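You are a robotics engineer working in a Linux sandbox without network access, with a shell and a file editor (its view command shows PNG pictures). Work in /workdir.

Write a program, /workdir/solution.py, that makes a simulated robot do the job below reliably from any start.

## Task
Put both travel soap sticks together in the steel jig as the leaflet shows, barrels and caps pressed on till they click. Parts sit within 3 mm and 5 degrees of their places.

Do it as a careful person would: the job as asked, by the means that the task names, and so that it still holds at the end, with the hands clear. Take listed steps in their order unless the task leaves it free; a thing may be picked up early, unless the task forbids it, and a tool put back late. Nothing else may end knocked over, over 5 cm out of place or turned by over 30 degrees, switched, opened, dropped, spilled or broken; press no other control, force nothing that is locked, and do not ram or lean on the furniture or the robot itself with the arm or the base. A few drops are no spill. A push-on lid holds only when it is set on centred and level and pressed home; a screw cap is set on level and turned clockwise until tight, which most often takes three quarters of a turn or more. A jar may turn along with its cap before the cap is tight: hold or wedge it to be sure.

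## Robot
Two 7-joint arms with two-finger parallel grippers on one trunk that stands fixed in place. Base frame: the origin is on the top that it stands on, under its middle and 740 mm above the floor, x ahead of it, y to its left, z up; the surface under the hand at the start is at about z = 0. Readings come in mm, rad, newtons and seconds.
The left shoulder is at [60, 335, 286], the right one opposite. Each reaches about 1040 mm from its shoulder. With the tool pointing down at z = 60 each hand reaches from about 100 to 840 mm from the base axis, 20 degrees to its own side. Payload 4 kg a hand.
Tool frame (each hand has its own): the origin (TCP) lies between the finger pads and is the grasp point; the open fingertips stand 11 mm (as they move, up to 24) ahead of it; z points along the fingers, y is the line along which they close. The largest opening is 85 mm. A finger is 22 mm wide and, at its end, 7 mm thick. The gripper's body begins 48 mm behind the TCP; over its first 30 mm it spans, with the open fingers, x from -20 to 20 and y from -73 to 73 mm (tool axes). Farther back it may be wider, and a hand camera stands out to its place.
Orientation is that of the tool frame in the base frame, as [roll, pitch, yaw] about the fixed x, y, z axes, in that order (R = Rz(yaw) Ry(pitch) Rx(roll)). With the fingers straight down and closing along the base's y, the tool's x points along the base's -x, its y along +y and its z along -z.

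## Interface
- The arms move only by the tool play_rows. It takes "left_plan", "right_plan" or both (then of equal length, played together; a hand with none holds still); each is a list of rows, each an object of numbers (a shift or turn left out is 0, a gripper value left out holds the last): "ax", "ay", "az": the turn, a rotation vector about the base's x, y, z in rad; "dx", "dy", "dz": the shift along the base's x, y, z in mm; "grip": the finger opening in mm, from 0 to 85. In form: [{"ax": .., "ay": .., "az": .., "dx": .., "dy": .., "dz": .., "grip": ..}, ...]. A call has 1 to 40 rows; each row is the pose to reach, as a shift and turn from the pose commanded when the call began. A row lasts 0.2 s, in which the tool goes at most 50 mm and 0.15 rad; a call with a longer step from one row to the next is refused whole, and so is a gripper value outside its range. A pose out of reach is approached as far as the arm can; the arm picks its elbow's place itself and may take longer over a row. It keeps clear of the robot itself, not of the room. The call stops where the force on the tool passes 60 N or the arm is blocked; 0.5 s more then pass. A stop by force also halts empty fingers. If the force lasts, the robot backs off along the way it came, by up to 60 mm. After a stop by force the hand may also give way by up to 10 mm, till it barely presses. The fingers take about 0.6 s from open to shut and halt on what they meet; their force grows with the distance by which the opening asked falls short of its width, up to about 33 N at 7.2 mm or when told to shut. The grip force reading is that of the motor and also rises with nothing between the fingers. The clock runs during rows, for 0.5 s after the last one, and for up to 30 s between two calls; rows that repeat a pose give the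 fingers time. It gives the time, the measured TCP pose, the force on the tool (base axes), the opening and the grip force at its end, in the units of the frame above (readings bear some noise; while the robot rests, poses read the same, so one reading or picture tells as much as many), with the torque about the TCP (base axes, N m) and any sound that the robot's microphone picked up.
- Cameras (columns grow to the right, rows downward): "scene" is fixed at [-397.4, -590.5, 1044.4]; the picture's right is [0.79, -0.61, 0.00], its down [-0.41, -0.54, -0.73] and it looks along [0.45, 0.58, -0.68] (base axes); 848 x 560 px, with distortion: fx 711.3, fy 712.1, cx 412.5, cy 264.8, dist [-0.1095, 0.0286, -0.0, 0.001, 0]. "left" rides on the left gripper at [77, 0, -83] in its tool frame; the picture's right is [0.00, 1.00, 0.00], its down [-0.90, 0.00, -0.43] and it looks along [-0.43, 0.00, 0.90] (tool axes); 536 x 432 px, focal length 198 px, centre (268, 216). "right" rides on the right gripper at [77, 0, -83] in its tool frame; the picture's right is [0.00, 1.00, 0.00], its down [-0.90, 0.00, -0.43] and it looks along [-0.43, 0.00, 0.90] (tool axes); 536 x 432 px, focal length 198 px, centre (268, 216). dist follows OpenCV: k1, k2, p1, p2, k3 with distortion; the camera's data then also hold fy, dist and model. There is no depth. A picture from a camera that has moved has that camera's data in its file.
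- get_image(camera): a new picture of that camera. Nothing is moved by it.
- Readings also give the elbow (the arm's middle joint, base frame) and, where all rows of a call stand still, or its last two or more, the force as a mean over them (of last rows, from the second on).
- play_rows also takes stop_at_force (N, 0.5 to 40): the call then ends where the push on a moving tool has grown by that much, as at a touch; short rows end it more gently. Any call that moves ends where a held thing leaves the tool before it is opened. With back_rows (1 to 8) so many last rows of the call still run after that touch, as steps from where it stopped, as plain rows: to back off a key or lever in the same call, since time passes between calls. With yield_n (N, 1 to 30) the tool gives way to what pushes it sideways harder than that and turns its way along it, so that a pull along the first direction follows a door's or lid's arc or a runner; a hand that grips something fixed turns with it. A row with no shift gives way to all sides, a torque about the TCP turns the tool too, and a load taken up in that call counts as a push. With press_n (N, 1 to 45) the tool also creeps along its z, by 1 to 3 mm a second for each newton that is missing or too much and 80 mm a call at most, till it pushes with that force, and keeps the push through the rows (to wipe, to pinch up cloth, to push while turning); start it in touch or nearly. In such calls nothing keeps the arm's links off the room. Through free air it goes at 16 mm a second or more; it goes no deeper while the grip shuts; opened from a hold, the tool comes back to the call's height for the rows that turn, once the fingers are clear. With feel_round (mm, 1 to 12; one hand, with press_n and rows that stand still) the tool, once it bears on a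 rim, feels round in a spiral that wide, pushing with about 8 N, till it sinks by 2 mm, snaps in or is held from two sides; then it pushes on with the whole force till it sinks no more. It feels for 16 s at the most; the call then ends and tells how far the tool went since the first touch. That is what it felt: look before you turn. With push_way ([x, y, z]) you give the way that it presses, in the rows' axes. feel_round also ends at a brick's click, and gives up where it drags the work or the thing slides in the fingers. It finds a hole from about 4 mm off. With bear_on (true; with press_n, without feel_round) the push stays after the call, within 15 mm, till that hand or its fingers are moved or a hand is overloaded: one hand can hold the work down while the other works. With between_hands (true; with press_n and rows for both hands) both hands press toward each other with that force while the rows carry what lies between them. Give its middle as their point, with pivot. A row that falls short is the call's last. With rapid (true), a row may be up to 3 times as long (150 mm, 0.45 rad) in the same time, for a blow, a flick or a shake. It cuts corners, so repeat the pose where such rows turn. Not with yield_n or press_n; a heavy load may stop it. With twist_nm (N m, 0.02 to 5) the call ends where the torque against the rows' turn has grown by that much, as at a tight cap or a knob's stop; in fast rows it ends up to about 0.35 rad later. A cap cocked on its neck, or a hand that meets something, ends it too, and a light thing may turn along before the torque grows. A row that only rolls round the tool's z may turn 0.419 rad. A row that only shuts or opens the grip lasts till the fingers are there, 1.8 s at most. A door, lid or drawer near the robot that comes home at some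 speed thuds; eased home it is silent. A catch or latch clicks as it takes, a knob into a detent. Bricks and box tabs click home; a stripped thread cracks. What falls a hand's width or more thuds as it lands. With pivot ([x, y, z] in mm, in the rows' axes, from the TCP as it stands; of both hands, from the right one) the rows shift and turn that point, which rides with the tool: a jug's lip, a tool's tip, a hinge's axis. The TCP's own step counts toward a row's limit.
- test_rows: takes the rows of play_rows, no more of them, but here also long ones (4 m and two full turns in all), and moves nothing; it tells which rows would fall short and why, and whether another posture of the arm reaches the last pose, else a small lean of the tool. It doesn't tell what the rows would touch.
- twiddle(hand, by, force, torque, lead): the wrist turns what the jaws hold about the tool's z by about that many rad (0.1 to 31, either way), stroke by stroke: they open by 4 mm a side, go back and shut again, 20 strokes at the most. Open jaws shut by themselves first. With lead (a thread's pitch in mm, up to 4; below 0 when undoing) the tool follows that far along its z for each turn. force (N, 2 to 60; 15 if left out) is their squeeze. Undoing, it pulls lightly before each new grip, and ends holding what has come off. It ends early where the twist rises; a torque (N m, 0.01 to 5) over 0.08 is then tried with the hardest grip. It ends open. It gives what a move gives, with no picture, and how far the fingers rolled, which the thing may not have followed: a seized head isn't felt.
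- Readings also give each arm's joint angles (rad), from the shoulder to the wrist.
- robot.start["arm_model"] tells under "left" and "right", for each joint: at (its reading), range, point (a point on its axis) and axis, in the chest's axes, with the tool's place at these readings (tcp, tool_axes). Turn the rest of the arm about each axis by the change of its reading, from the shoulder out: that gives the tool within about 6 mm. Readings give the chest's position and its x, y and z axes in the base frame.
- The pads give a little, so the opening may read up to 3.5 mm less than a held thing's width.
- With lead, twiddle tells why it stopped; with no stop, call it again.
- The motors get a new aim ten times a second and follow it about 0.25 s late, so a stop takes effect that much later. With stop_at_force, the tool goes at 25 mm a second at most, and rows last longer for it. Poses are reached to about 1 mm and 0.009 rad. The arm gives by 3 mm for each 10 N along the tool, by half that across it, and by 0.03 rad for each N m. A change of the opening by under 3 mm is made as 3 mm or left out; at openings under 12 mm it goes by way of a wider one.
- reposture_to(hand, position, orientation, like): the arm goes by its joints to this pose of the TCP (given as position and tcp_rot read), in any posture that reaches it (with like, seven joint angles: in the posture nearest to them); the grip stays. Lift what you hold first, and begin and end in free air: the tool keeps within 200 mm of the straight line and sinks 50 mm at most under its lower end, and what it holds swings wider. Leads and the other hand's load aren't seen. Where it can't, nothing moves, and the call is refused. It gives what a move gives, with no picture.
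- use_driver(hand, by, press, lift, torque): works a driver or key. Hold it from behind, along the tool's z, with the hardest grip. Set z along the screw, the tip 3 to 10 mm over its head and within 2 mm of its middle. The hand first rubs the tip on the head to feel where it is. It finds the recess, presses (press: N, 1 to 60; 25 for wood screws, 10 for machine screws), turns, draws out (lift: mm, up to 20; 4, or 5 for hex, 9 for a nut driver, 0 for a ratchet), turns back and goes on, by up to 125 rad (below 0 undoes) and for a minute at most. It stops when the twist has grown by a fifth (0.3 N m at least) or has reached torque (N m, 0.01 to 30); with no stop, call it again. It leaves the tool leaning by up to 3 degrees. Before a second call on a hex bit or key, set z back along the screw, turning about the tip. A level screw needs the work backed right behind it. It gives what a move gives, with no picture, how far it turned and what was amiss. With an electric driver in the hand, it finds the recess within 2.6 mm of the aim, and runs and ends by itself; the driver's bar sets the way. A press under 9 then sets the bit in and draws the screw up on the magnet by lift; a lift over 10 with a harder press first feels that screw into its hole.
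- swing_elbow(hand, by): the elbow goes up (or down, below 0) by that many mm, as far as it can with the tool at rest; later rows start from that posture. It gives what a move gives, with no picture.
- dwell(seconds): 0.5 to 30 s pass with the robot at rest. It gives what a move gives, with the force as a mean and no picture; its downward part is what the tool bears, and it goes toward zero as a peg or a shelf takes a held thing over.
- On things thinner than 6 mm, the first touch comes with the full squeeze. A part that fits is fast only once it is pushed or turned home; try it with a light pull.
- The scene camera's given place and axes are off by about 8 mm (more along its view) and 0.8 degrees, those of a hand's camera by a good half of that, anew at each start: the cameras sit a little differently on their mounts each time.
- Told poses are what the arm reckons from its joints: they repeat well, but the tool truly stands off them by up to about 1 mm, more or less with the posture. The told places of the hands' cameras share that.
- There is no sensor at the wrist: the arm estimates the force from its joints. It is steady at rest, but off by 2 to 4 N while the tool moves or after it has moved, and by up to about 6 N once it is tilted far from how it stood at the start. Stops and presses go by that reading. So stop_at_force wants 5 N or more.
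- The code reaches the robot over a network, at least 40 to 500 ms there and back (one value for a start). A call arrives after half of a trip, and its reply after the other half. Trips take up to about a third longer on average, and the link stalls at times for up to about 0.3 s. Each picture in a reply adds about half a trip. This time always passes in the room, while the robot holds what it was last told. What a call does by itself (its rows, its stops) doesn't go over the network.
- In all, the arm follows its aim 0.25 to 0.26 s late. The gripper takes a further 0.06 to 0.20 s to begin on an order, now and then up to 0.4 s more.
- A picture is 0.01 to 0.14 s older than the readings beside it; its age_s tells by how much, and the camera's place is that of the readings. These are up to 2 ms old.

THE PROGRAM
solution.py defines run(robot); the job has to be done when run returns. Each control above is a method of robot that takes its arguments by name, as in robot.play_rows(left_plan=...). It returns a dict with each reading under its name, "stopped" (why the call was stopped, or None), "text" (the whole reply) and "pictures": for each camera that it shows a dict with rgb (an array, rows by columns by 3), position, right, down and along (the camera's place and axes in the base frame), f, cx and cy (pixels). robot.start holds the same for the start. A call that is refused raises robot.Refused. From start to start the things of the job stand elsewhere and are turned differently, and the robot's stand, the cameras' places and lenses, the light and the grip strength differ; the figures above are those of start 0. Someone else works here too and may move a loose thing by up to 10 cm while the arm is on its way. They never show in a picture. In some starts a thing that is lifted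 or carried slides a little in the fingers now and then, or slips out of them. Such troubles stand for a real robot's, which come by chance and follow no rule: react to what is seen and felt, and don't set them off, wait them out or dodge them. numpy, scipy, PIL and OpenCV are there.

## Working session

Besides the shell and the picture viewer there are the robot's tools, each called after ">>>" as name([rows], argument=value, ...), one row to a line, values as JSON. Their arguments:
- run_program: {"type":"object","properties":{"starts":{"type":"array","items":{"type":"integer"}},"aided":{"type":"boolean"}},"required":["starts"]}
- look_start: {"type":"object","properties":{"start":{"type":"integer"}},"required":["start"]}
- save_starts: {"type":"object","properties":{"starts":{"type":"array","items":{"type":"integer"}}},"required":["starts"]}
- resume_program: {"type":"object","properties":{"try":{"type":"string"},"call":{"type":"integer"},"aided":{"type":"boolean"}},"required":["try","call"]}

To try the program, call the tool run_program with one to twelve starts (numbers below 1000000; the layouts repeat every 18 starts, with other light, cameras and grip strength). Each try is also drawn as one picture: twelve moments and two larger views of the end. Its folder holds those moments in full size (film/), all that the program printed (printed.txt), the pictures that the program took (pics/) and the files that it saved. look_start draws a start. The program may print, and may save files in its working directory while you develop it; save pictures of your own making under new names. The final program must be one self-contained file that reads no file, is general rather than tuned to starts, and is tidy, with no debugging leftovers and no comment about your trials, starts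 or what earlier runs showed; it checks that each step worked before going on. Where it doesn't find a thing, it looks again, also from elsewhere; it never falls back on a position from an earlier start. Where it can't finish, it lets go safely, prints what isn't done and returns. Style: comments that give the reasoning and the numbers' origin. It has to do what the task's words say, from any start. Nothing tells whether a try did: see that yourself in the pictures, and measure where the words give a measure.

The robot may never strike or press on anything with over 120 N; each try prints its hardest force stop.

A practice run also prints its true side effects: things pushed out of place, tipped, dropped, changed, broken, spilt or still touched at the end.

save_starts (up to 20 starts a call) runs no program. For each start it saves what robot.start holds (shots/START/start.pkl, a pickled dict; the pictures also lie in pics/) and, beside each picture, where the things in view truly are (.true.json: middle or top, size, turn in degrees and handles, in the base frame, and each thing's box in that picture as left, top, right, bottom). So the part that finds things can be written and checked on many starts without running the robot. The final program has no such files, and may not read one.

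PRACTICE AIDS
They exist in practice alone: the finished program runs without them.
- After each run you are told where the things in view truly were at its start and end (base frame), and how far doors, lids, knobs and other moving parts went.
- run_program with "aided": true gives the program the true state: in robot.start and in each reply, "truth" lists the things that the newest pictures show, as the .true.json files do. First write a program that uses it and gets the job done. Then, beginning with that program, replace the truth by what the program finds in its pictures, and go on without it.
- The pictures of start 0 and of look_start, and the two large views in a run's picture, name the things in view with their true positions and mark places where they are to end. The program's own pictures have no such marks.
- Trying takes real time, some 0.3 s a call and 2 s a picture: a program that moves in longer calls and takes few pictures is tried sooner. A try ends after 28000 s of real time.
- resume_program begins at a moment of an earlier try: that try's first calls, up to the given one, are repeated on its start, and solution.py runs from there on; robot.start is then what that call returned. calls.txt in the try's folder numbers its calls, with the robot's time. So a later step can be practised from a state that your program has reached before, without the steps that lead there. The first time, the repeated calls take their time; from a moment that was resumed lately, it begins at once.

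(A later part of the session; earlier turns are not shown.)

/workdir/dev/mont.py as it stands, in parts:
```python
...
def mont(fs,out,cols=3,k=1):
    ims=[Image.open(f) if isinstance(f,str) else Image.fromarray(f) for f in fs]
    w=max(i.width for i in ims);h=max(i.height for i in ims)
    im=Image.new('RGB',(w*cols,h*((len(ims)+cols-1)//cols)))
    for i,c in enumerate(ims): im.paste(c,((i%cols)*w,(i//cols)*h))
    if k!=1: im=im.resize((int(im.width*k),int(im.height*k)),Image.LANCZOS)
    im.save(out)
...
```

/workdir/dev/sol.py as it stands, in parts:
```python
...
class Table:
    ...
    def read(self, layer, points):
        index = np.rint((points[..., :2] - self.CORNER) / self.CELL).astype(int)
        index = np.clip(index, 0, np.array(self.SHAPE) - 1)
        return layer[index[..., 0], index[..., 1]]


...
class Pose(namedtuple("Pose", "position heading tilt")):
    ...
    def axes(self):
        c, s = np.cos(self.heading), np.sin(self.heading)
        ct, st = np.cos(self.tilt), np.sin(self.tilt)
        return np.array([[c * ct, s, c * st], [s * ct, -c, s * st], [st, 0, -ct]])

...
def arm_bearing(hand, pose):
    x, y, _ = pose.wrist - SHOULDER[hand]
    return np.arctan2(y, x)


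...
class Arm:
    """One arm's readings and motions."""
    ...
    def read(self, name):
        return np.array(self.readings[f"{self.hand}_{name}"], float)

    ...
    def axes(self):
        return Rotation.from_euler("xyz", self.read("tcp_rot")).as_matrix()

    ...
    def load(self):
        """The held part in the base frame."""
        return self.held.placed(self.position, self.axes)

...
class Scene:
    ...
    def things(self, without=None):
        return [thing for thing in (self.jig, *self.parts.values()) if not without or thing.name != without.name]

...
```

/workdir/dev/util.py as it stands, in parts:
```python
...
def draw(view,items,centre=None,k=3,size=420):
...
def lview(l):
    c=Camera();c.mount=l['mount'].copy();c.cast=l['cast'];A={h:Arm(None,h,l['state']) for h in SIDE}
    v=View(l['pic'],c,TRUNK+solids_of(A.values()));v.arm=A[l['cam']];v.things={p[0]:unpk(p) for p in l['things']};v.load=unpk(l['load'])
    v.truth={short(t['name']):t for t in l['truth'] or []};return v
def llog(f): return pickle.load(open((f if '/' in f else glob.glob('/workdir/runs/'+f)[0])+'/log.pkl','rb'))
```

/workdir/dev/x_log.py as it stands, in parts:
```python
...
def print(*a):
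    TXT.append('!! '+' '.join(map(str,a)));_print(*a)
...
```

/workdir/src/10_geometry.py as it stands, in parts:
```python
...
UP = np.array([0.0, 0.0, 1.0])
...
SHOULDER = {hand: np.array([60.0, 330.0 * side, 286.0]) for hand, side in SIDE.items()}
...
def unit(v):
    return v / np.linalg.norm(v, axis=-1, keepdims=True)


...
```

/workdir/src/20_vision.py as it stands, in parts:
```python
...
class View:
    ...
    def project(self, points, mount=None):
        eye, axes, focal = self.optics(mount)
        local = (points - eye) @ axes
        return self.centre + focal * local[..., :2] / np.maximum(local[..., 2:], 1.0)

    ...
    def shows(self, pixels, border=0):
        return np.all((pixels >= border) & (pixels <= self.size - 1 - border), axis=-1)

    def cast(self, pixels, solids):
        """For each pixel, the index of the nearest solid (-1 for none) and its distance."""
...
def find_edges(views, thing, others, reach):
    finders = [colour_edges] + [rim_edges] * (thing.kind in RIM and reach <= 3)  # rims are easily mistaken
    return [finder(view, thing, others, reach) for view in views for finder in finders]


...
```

```bash
cd /workdir && cat > dev/t.py <<'E'
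from util import *
L=llog('013_start0');ims=[]
v=lview(L[43]);t=v.things['purple barrel'];ims.append(draw(v,[(e,t) for e in find_edges([v],t,[o for o in v.things.values() if o is not t],6)],t.middle,1.5,260))
for i,n in [(22,'purple cap'),(26,'purple cap'),(27,'purple cap'),(31,'purple cap'),(10,'green cap'),(41,'green foot')]:
    v=lview(L[i]);t=v.things[n];ims.append(draw(v,[],t.middle,np.linalg.norm(t.middle-v.eye)/t.radius/2.8,260))
for n in ('purple cap','green cap'):
  k=0
  for l in L[73:]:
    v=lview(l);t=v.things[n];p=v.project(t.middle)
    if v.shows(p,10) and v.cast(p[None],v.screens)[0][0]<0 and k<8: k+=1;ims.append(draw(v,[],t.middle,(t.middle-v.eye)@v.told_axes[:,2]/t.radius/2.8,260))
mont(ims,'v.png',6)
E
python3 dev/t.py
```

```text
(no output)
```

View /workdir/v.png

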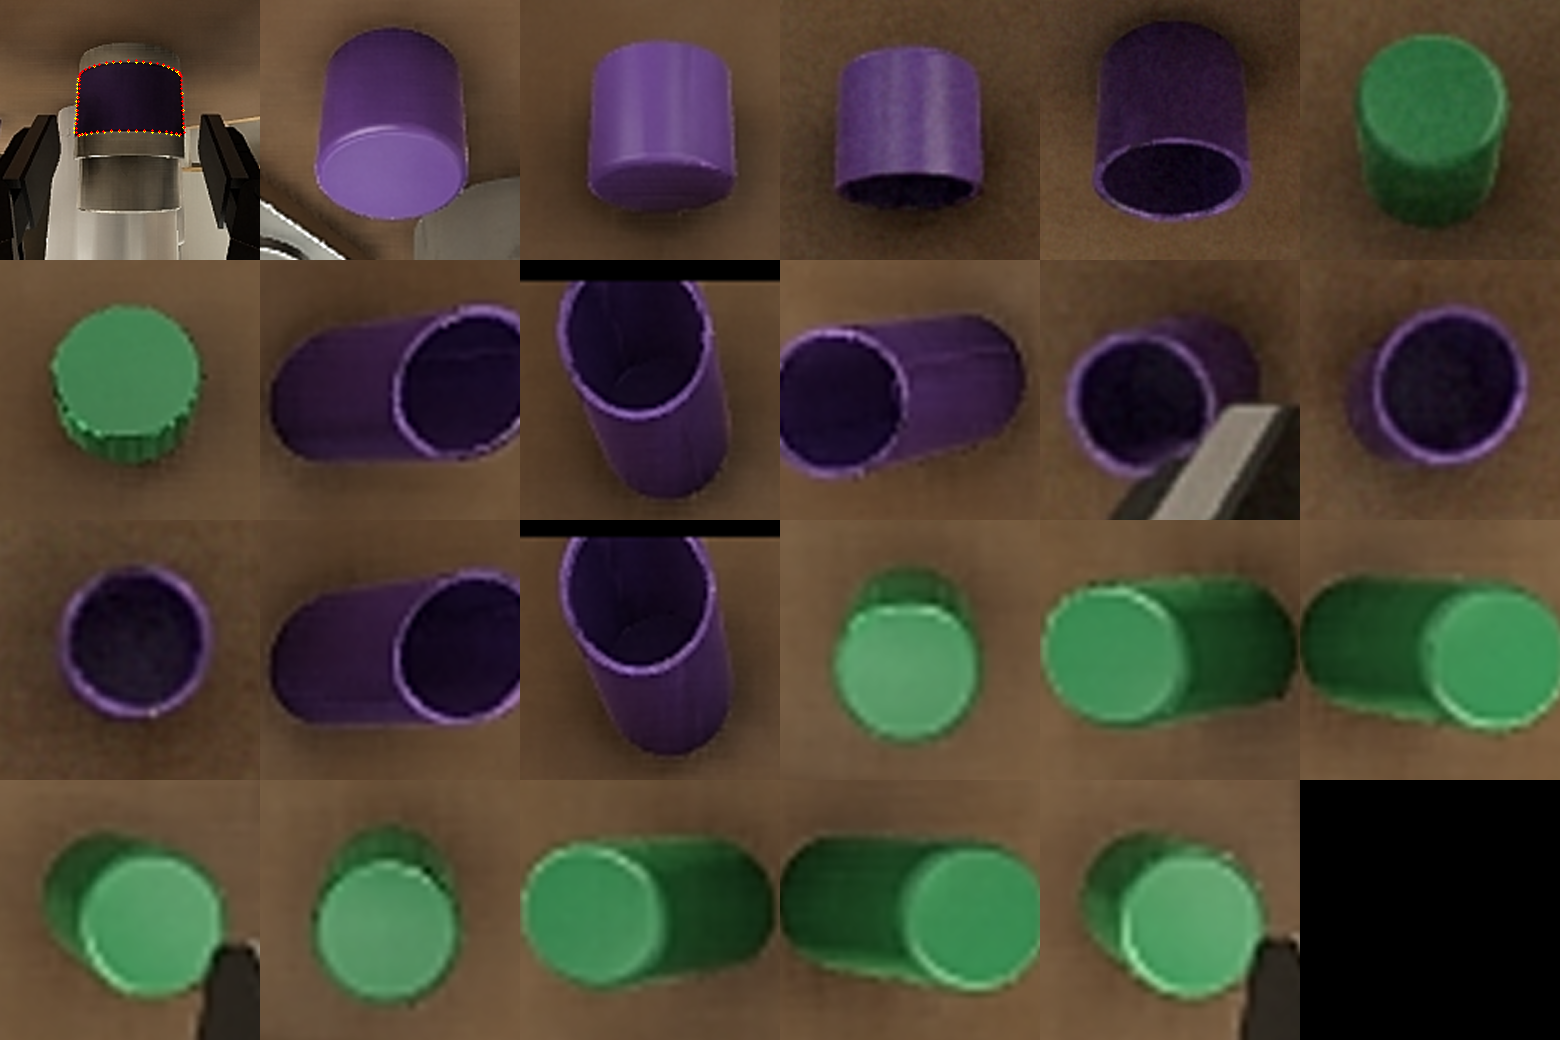

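```bash
cd /workdir && cat > dev/t.py <<'E'
from util import *
L=llog('013_start0');ims=[]
for i,n in [(67,'green stick'),(68,'green stick'),(70,'green stick'),(72,'green stick')]:
    v=lview(L[i]);t=v.things.get(n) or v.load;ims.append(draw(v,[],t.middle,(t.middle-v.eye)@v.told_axes[:,2]/40,400))
L=llog('012_start0')
for i,n in [(30,'purple stick'),(31,'purple stick'),(33,'purple stick'),(41,'purple cap')]:
    v=lview(L[i]);t=v.things.get(n) or v.load;ims.append(draw(v,[],t.middle,(t.middle-v.eye)@v.told_axes[:,2]/45,400))
mont(ims,'v.png',4)
E
python3 dev/t.py
```

```text
(no output)
```

View /workdir/v.png

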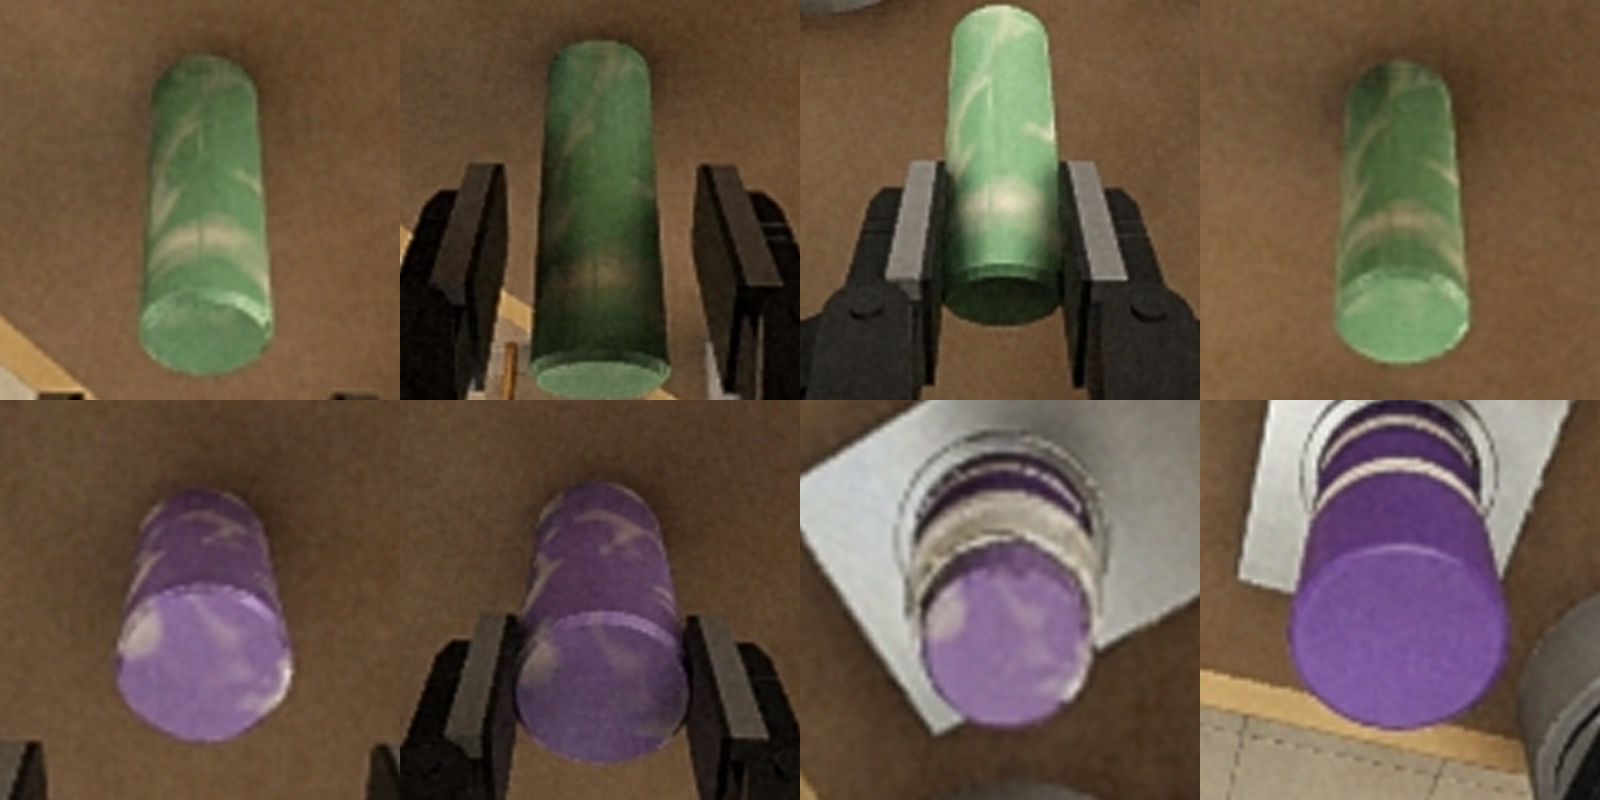

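```bash
cd /workdir && cat > dev/t.py <<'E'
from util import *
st=pickle.load(open('shots/0/start.pkl','rb'));print([j['range'] for j in st['arm_model']['left']['joints']] if 'joints' in st['arm_model']['left'] else st['arm_model']['left'].keys())
seen=set()
for f in ('013_start0','012_start16'):
  for l in llog(f):
    a=Arm(None,l['cam'],l['state']);p=a.pose;q=a.read('joint angles');key=(a.hand,round(p.heading,1),round(p.tilt,1))
    if key in seen: continue
    seen.add(key)
    w=p.wrist-SHOULDER[a.hand];d=np.linalg.norm(w);al=(d*d+421**2-314**2)/(2*d);side=unit(np.cross(UP,w));e=al*w/d+np.sqrt(421**2-al**2)*np.cross(w/d,side)
    fo=unit(w-e);z=p.axes[:,2];n=np.cross(fo,z);j6=np.arccos(fo@z)*np.sign(n@side);rel=p.heading-arm_bearing(a.hand,p)
    j7=np.arctan2(n@p.axes[:,0],-n@p.axes[:,1])
    if abs(p.tilt)>.1 or abs(rel)>2: print(a.hand[0],'tilt %.1f rel %.2f | j6 %.2f %.2f | j7 %.2f %.2f | j3 %.1f j5 %.1f el %.0f'%(p.tilt,rel,j6,q[5],j7,-q[6],q[2],q[4],np.linalg.norm(e+SHOULDER[a.hand]-a.read('elbow'))))
E
python3 dev/t.py
```

```text
dict_keys(['at', 'range', 'point', 'axis', 'slides', 'tcp', 'tool_axes'])
l tilt 0.4 rel -0.28 | j6 0.91 0.92 | j7 -0.34 -0.45 | j3 -0.1 j5 -0.2 el 21
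l tilt 0.3 rel 1.32 | j6 1.09 1.32 | j7 1.47 -0.01 | j3 -0.8 j5 -0.6 el 392
l tilt 0.3 rel -0.59 | j6 0.62 0.83 | j7 -0.81 -1.34 | j3 -1.9 j5 -0.7 el 121
l tilt 0.5 rel -2.49 | j6 1.42 1.55 | j7 -2.58 -2.91 | j3 -2.2 j5 -0.4 el 105
l tilt 0.5 rel -2.54 | j6 1.47 1.61 | j7 -2.61 -3.00 | j3 -1.9 j5 -0.4 el 120
r tilt 0.3 rel 0.25 | j6 0.91 0.92 | j7 0.31 -0.41 | j3 -0.1 j5 -0.2 el 21
r tilt 0.3 rel -1.33 | j6 1.09 1.31 | j7 -1.48 -0.00 | j3 -0.8 j5 -0.6 el 393
r tilt 0.3 rel 0.59 | j6 0.62 0.82 | j7 0.81 -1.33 | j3 -1.9 j5 -0.7 el 119
r tilt 0.4 rel 2.48 | j6 1.42 1.55 | j7 2.58 -2.90 | j3 -2.2 j5 -0.4 el 105
r tilt 0.5 rel 2.54 | j6 1.47 1.61 | j7 2.61 -3.00 | j3 -1.9 j5 -0.4 el 120
r tilt 1.0 rel 0.12 | j6 -0.58 -0.68 | j7 3.06 0.60 | j3 -2.7 j5 0.5 el 96
r tilt 0.4 rel 0.25 | j6 0.91 0.93 | j7 0.31 -0.44 | j3 -0.1 j5 -0.2 el 24
l tilt -0.6 rel 0.57 | j6 1.24 1.19 | j7 0.37 0.88 | j3 -0.8 j5 0.1 el 154
l tilt 1.0 rel -0.69 | j6 -0.80 -1.05 | j7 -2.96 0.45 | j3 0.5 j5 0.9 el 95
r tilt 0.8 rel 2.32 | j6 0.91 0.90 | j7 2.97 -2.94 | j3 -0.0 j5 -0.7 el 13
r tilt -0.8 rel 0.61 | j6 1.16 1.16 | j7 0.27 -0.26 | j3 -0.0 j5 0.5 el 12
r tilt 0.8 rel 2.58 | j6 1.29 1.22 | j7 2.84 -2.63 | j3 -0.3 j5 -0.2 el 73
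l tilt -0.6 rel -0.19 | j6 1.74 1.85 | j7 -0.18 0.14 | j3 -0.7 j5 0.6 el 109
l tilt -0.6 rel -0.19 | j6 1.62 1.74 | j7 -0.16 0.16 | j3 -0.7 j5 0.6 el 113
l tilt 1.0 rel -1.33 | j6 -0.92 0.10 | j7 -2.85 -0.27 | j3 -1.2 j5 1.2 el 307
l tilt -0.8 rel 0.04 | j6 1.10 1.15 | j7 0.01 0.46 | j3 -0.6 j5 0.3 el 134
l tilt 0.4 rel -2.49 | j6 1.42 1.55 | j7 -2.58 -2.90 | j3 -2.2 j5 -0.4 el 105
r tilt 0.5 rel 2.49 | j6 1.42 1.55 | j7 2.58 -2.91 | j3 -2.2 j5 -0.4 el 105
r tilt 0.4 rel 2.54 | j6 1.47 1.61 | j7 2.61 -2.99 | j3 -1.9 j5 -0.4 el 119
l tilt 0.3 rel -0.26 | j6 0.91 0.93 | j7 -0.32 -0.43 | j3 -0.1 j5 -0.2 el 23
r tilt -0.4 rel -0.31 | j6 0.92 1.08 | j7 -0.19 -0.32 | j3 -2.3 j5 -0.5 el 135
r tilt 1.1 rel 2.35 | j6 1.03 0.61 | j7 -3.01 -1.97 | j3 -1.0 j5 0.2 el 304
r tilt -0.4 rel 0.39 | j6 1.09 1.17 | j7 0.30 0.01 | j3 -0.7 j5 0.4 el 98
l tilt 0.2 rel -0.29 | j6 1.32 1.76 | j7 -0.30 -1.14 | j3 -1.2 j5 -0.8 el 281
l tilt 0.2 rel 0.42 | j6 1.32 1.71 | j7 0.43 -0.58 | j3 -1.0 j5 -0.7 el 317
l tilt 0.3 rel 1.58 | j6 1.49 1.49 | j7 1.61 0.73 | j3 -1.0 j5 -0.3 el 260
r tilt 0.2 rel 0.30 | j6 1.31 1.78 | j7 0.31 -1.17 | j3 -1.1 j5 -0.9 el 291
r tilt 0.2 rel -0.41 | j6 1.32 1.72 | j7 -0.42 -0.60 | j3 -1.0 j5 -0.8 el 321
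r tilt 0.3 rel -1.58 | j6 1.49 1.49 | j7 -1.60 0.74 | j3 -1.0 j5 -0.3 el 257
r tilt -0.2 rel 0.54 | j6 1.05 1.21 | j7 0.48 -0.03 | j3 -0.8 j5 0.7 el 142
r tilt -0.2 rel -2.29 | j6 0.78 0.77 | j7 -2.16 2.32 | j3 -0.2 j5 0.0 el 42
```

```bash
cd /workdir && cat build.sh && wc -l src/*.py dev/*.py && cat src/00_head.py src/10_geometry.py
```

```text
#!/bin/bash
cd /workdir; cat src/*.py > dev/sol.py; cat dev/sol.py "$@" > solution.py
    13 src/00_head.py
   274 src/10_geometry.py
   267 src/20_vision.py
   168 src/30_search.py
   184 src/40_motion.py
   135 src/50_planning.py
   170 src/60_scene.py
   253 src/70_job.py
    40 dev/ba.py
    44 dev/base.py
    37 dev/dims.py
     9 dev/ed.py
    10 dev/mont.py
    27 dev/plan.py
     7 dev/show.py
  1464 dev/sol.py
    25 dev/surv.py
    12 dev/t.py
    33 dev/util.py
    41 dev/x_log.py
    15 dev/x_survey.py
    16 dev/x_tumble.py
  3244 total
"""Put the two travel soap sticks together in the steel jig."""
from collections import namedtuple
from contextlib import suppress
from copy import copy
from functools import lru_cache
from itertools import islice, product

import cv2
import numpy as np
from scipy.ndimage import map_coordinates
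from scipy.optimize import least_squares
from scipy.spatial.transform import Rotation

# ---------------------------------------------------------------------------
# Shapes (mm, rad). Overall sizes are the parts' own; steps, labels and the
# robot's outline were measured in calibrated close-up pictures.
# ---------------------------------------------------------------------------

UP = np.array([0.0, 0.0, 1.0])
SIDE = {"left": 1.0, "right": -1.0}
COLOURS = ("green", "purple")
KINDS = ("foot", "barrel", "stick", "cap")  # the leaflet's steps 2 to 5

CASE_RADIUS = {"green": 17.5, "purple": 22.5}
# A part is a stack of cylinders: (radius beyond the case's, bottom, top, look). It has its
# case's own colour or is white; through the barrel's two open ends anything may show.
PROFILE = {
    "foot": [(-0.2, 0, 16, "own"), (-5.3, 16, 21.8, "own"), (-6.6, 21.8, 23.3, "own")],
    "barrel": [(-5, -0.01, 60.01, "any"), (0, 0, 7.2, "white"), (0, 7.2, 33.3, "own"),
               (0, 33.3, 42, "white"), (-2.2, 42, 60, "white")],
    "stick": [(-6.8, 0, 1.5, "own"), (-5.5, 1.5, 68.5, "own"), (-6.8, 68.5, 70, "own")],
    "cap": [(0.5, 0, 38, "own"), (-1.5, 38, 40, "own")],
}
# Circles on top where the brightness jumps: (radius beyond the case's, height, +1 if lighter inside).
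RIM = {"foot": (-5.5, 22.3, 1), "barrel": (-5.1, 60.0, -1)}
PLATE = np.array([200.0, 85.0, 13.0])  # to the middle of its chamfer
RING_TOP = 20.0
RING_WALL = (0.75, 5.5)  # inner and outer radius, beyond the case's
RING_OFFSET = {"green": 52.0, "purple": -52.0}  # along the plate, from its middle
SEAT = {"foot": 14.0, "barrel": 31.0, "stick": 37.3, "cap": 73.0}  # undersides, once home
SHOULDER = {hand: np.array([60.0, 330.0 * side, 286.0]) for hand, side in SIDE.items()}
WRIST_BEHIND_TCP = 310.0


def unit(v):
    return v / np.linalg.norm(v, axis=-1, keepdims=True)


def level(angle):
    """The horizontal unit vector at this bearing."""
    return np.array([np.cos(angle), np.sin(angle), 0.0])


SPOKES = np.array([level(angle) for angle in np.linspace(0, 2 * np.pi, 48, endpoint=False)])


def turn(rotvec):
    return Rotation.from_rotvec(rotvec).as_matrix()


def wrap(angle):
    return (angle + np.pi) % (2 * np.pi) - np.pi


def apart(a, b):
    """The horizontal distance between points."""
    return np.linalg.norm((a - b)[..., :2], axis=-1)


def axes_along(axis):
    """Right-handed axes (as columns) whose third is the given one."""
    first = unit(np.cross(axis, np.eye(3)[np.argmin(np.abs(axis))]))
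    return np.column_stack([first, np.cross(axis, first), axis])


class Box:
    """A solid given by its middle, its axes (columns) and its half sizes."""

    CORNERS = np.array(list(product((-1, 1), repeat=3)))

    def __init__(self, centre, axes, half, colour=None):
        self.centre = np.asarray(centre, float)
        self.axes = axes
        self.half = np.asarray(half, float)
        self.colour = colour

    @classmethod
    def spanning(cls, xs, ys, zs):
        ends = np.array([xs, ys, zs], float)
        return cls(ends.mean(1), np.eye(3), np.ptp(ends, axis=1) / 2)

    def placed(self, origin, axes):
        return type(self)(origin + axes @ self.centre, axes @ self.axes, self.half, self.colour)

    def corners(self):
        return self.centre + (self.CORNERS * self.half) @ self.axes.T

    def rounded(self, grid):
        return grid

    def surface(self):
        """Points all over it, at most 10 mm apart."""
        grid = np.array(list(product(*[np.linspace(-1, 1, int(half / 5) + 2) for half in self.half])))
        return self.centre + (self.rounded(grid[np.abs(grid).max(1) == 1]) * self.half) @ self.axes.T

    def beyond(self, local):
        return np.abs(local) - self.half

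    def distance(self, points):
        """From each point to the surface; below zero inside."""
        beyond = self.beyond((points - self.centre) @ self.axes)
        return np.linalg.norm(np.maximum(beyond, 0), axis=-1) + np.minimum(beyond.max(-1), 0)

    def crossing(self, start, rays):
        a, b = (-self.half - start) / rays, (self.half - start) / rays
        return np.minimum(a, b).max(-1), np.maximum(a, b).min(-1)

    def hit(self, origin, rays):
        """How far along each ray the solid begins; infinite where the ray misses."""
        near, far = self.crossing((origin - self.centre) @ self.axes, rays @ self.axes + 1e-9)
        return np.where((near < far) & (near > 0), near, np.inf)


class Cylinder(Box):
    """The cylinder that fills such a box along its third axis."""

    @classmethod
    def between(cls, start, end, radius, colour=None):
        start, end = np.asarray(start, float), np.asarray(end, float)
        half = (radius, radius, np.linalg.norm(end - start) / 2)
        return cls((start + end) / 2, axes_along(unit(end - start)), half, colour)

    def rounded(self, grid):
        radial = np.maximum(np.hypot(grid[:, :1], grid[:, 1:2]), 1)
        return np.hstack([grid[:, :2] / radial, grid[:, 2:]])

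    def beyond(self, local):
        radial = np.hypot(local[..., 0], local[..., 1])
        return np.stack([radial, np.abs(local[..., 2])], -1) - self.half[1:]

    def crossing(self, start, rays):
        speed = rays[..., 0] ** 2 + rays[..., 1] ** 2
        middle = -(rays[..., :2] @ start[:2]) / speed
        chord = middle ** 2 - (start[:2] @ start[:2] - self.half[0] ** 2) / speed
        chord = np.sqrt(np.maximum(chord, 0))
        a, b = (-self.half[2] - start[2]) / rays[..., 2], (self.half[2] - start[2]) / rays[..., 2]
        return (np.maximum(middle - chord, np.minimum(a, b)),
                np.minimum(middle + chord, np.maximum(a, b)))


class Thing:
    """Something rigid: an origin in the middle of its underside, and its axes."""

    def __init__(self, origin, axes):
        self.origin = np.asarray(origin, float)
        self.axes = axes
        self._solids = None

    def at(self, origin, axes=None):
        """The same thing somewhere else."""
        twin = object.__new__(type(self))
        twin.__dict__.update(self.__dict__)
        Thing.__init__(twin, origin, self.axes if axes is None else axes)
        return twin

    def placed(self, origin, axes):
        return self.at(origin + axes @ self.origin, axes @ self.axes)

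    def within(self, origin, axes):
        """As seen from the frame with this origin and these axes."""
        return self.placed(-origin @ axes, axes.T)

    def nudged(self, shift, rotvec):
        """Shifted, and turned about its middle."""
        spin = turn(rotvec)
        return self.at(self.middle + shift + spin @ (self.origin - self.middle), spin @ self.axes)

    def solids(self):
        if self._solids is None:
            self._solids = [solid.placed(self.origin, self.axes) for solid in self.shape]
        return self._solids


def solids_of(things):
    return [solid for thing in things for solid in thing.solids()]


class Part(Thing):
    def __init__(self, colour, kind):
        super().__init__(np.zeros(3), np.eye(3))
        self.colour, self.kind, self.name = colour, kind, f"{colour} {kind}"
        self.shape = [Cylinder.between(low * UP, high * UP, CASE_RADIUS[colour] + extra,
                                       colour if look == "own" else look)
                      for extra, low, high, look in PROFILE[kind]]
        self.radius = max(solid.half[0] for solid in self.shape)
        self.height = PROFILE[kind][-1][2]

    @property
    def axis(self):
        return self.axes[:, 2]

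    @property
    def middle(self):
        return self.origin + self.axis * self.height / 2

    def outline(self, eye):
        """Points and tangents of the lines where its colour may end, seen from eye."""
        points, tangents = [], []
        for solid in self.solids():
            if solid.colour == self.colour:
                radius, _, half = solid.half
                local = [(radius * SPOKES + end * UP, np.cross(UP, SPOKES)) for end in (-half, half)]
                x, y, _ = (eye - solid.centre) @ solid.axes
                heights = np.linspace(-half, half, int(half) + 2)[1:-1, None]
                if np.hypot(x, y) > radius:
                    for side in (-1, 1):
                        limb = level(np.arctan2(y, x) + side * np.arccos(radius / np.hypot(x, y)))
                        local.append((radius * limb + heights * UP, UP + 0 * heights))
                points += [solid.centre + p @ solid.axes.T for p, _ in local]
                tangents += [t @ solid.axes.T for _, t in local]
        return np.vstack(points), np.vstack(tangents)


class Jig(Thing):
    name, kind, colour = "jig", "jig", "grey"
    # The plate's sides mirror the table, and the gap round a foot takes on the foot's colour.
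    shape = [Box(PLATE[2] / 2 * UP, np.eye(3), PLATE / 2),
             Box(PLATE[2] * UP, np.eye(3), (*PLATE[:2] / 2, 0.01), "grey")]
    shape += [Cylinder.between((x, 0, PLATE[2]), (x, 0, top), CASE_RADIUS[case] + extra, tint)
              for case, x in RING_OFFSET.items()
              for extra, top, tint in ((RING_WALL[1], RING_TOP, "grey"), (3, RING_TOP + 0.01, case))]

    @property
    def middle(self):
        return self.origin + PLATE[2] * UP

    def ring(self, colour):
        return self.origin + RING_OFFSET[colour] * self.axes[:, 0]

    def seat(self, part):
        """The part as it sits when it is home."""
        return part.at(self.ring(part.colour) + SEAT[part.kind] * UP, np.eye(3))

    def covers(self, point):
        return self.solids()[0].distance(np.array([*point[:2], 1.0])) < 0

    def outline(self, eye):
        corners = self.solids()[1].corners()[[1, 3, 7, 5, 1]]
        sides = [np.linspace(a, b, int(np.linalg.norm(b - a) / 4))[1:-1]
                 for a, b in zip(corners, corners[1:])]
        return np.vstack(sides), np.vstack([unit(s[-1] - s[0]) + 0 * s for s in sides])


# What stands fixed of the robot: the pole with its base and bracket, and the arms' columns.
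TRUNK = [Cylinder.between((0, 0, 0), (0, 0, 48), 51),
         Box.spanning((-36, 36), (-36, 36), (48, 86)),
         Box.spanning((-120, 71), (-26, 26), (86, 102)),
         Cylinder.between((-9, 0, 100), (-184, 0, 800), 18)]
for _x, _y, _ in SHOULDER.values():
    TRUNK += [Cylinder.between((_x, _y, 0), (_x, _y, 210), 48),
              Box.spanning((_x - 72, _x), (_y - 36, _y + 36), (0, 110)),
              Cylinder.between((_x, _y, 210), (_x, _y, 345), 68)]


def fingertip(opening):
    """How far the tips stand ahead of the TCP: 11 mm when open, and they swing on 57 mm links."""
    return np.sqrt(57.15 ** 2 - (opening / 2 - 4.9) ** 2) - 32.0


def hand_shape(opening):
    """The gripper and the wrist as solids in the tool's frame."""
    tip, inner = fingertip(opening), opening / 2
    shape = [Box.spanning((-20, 20), (-70, 70), (-100, -48)),  # palm and outer links
             Box.spanning((-55, -30), (-22, 22), (-121, -84)),  # box opposite the camera
             Box.spanning((40, 75), (-46, 46), (-170, -132)),  # the wrist's own sensor head
             Cylinder.between(-100 * UP, -140 * UP, 39),
             Cylinder.between(-140 * UP, -(WRIST_BEHIND_TCP + 45) * UP, 47)]
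    for s in (-1, 1):
        shape += [Box.spanning((-11, 11), (s * inner, s * (inner + 7.5)), (tip - 7, tip)),
                  Box.spanning((-11, 11), (s * inner, s * (inner + 14)), (tip - 40, tip - 7)),
                  Box.spanning((-19, 19), (s * inner, s * (inner + 35)), (-48, tip - 40))]
    return shape


CAMERA_BODY = Box.spanning((58, 97), (-14, 14), (-116, -83))
```

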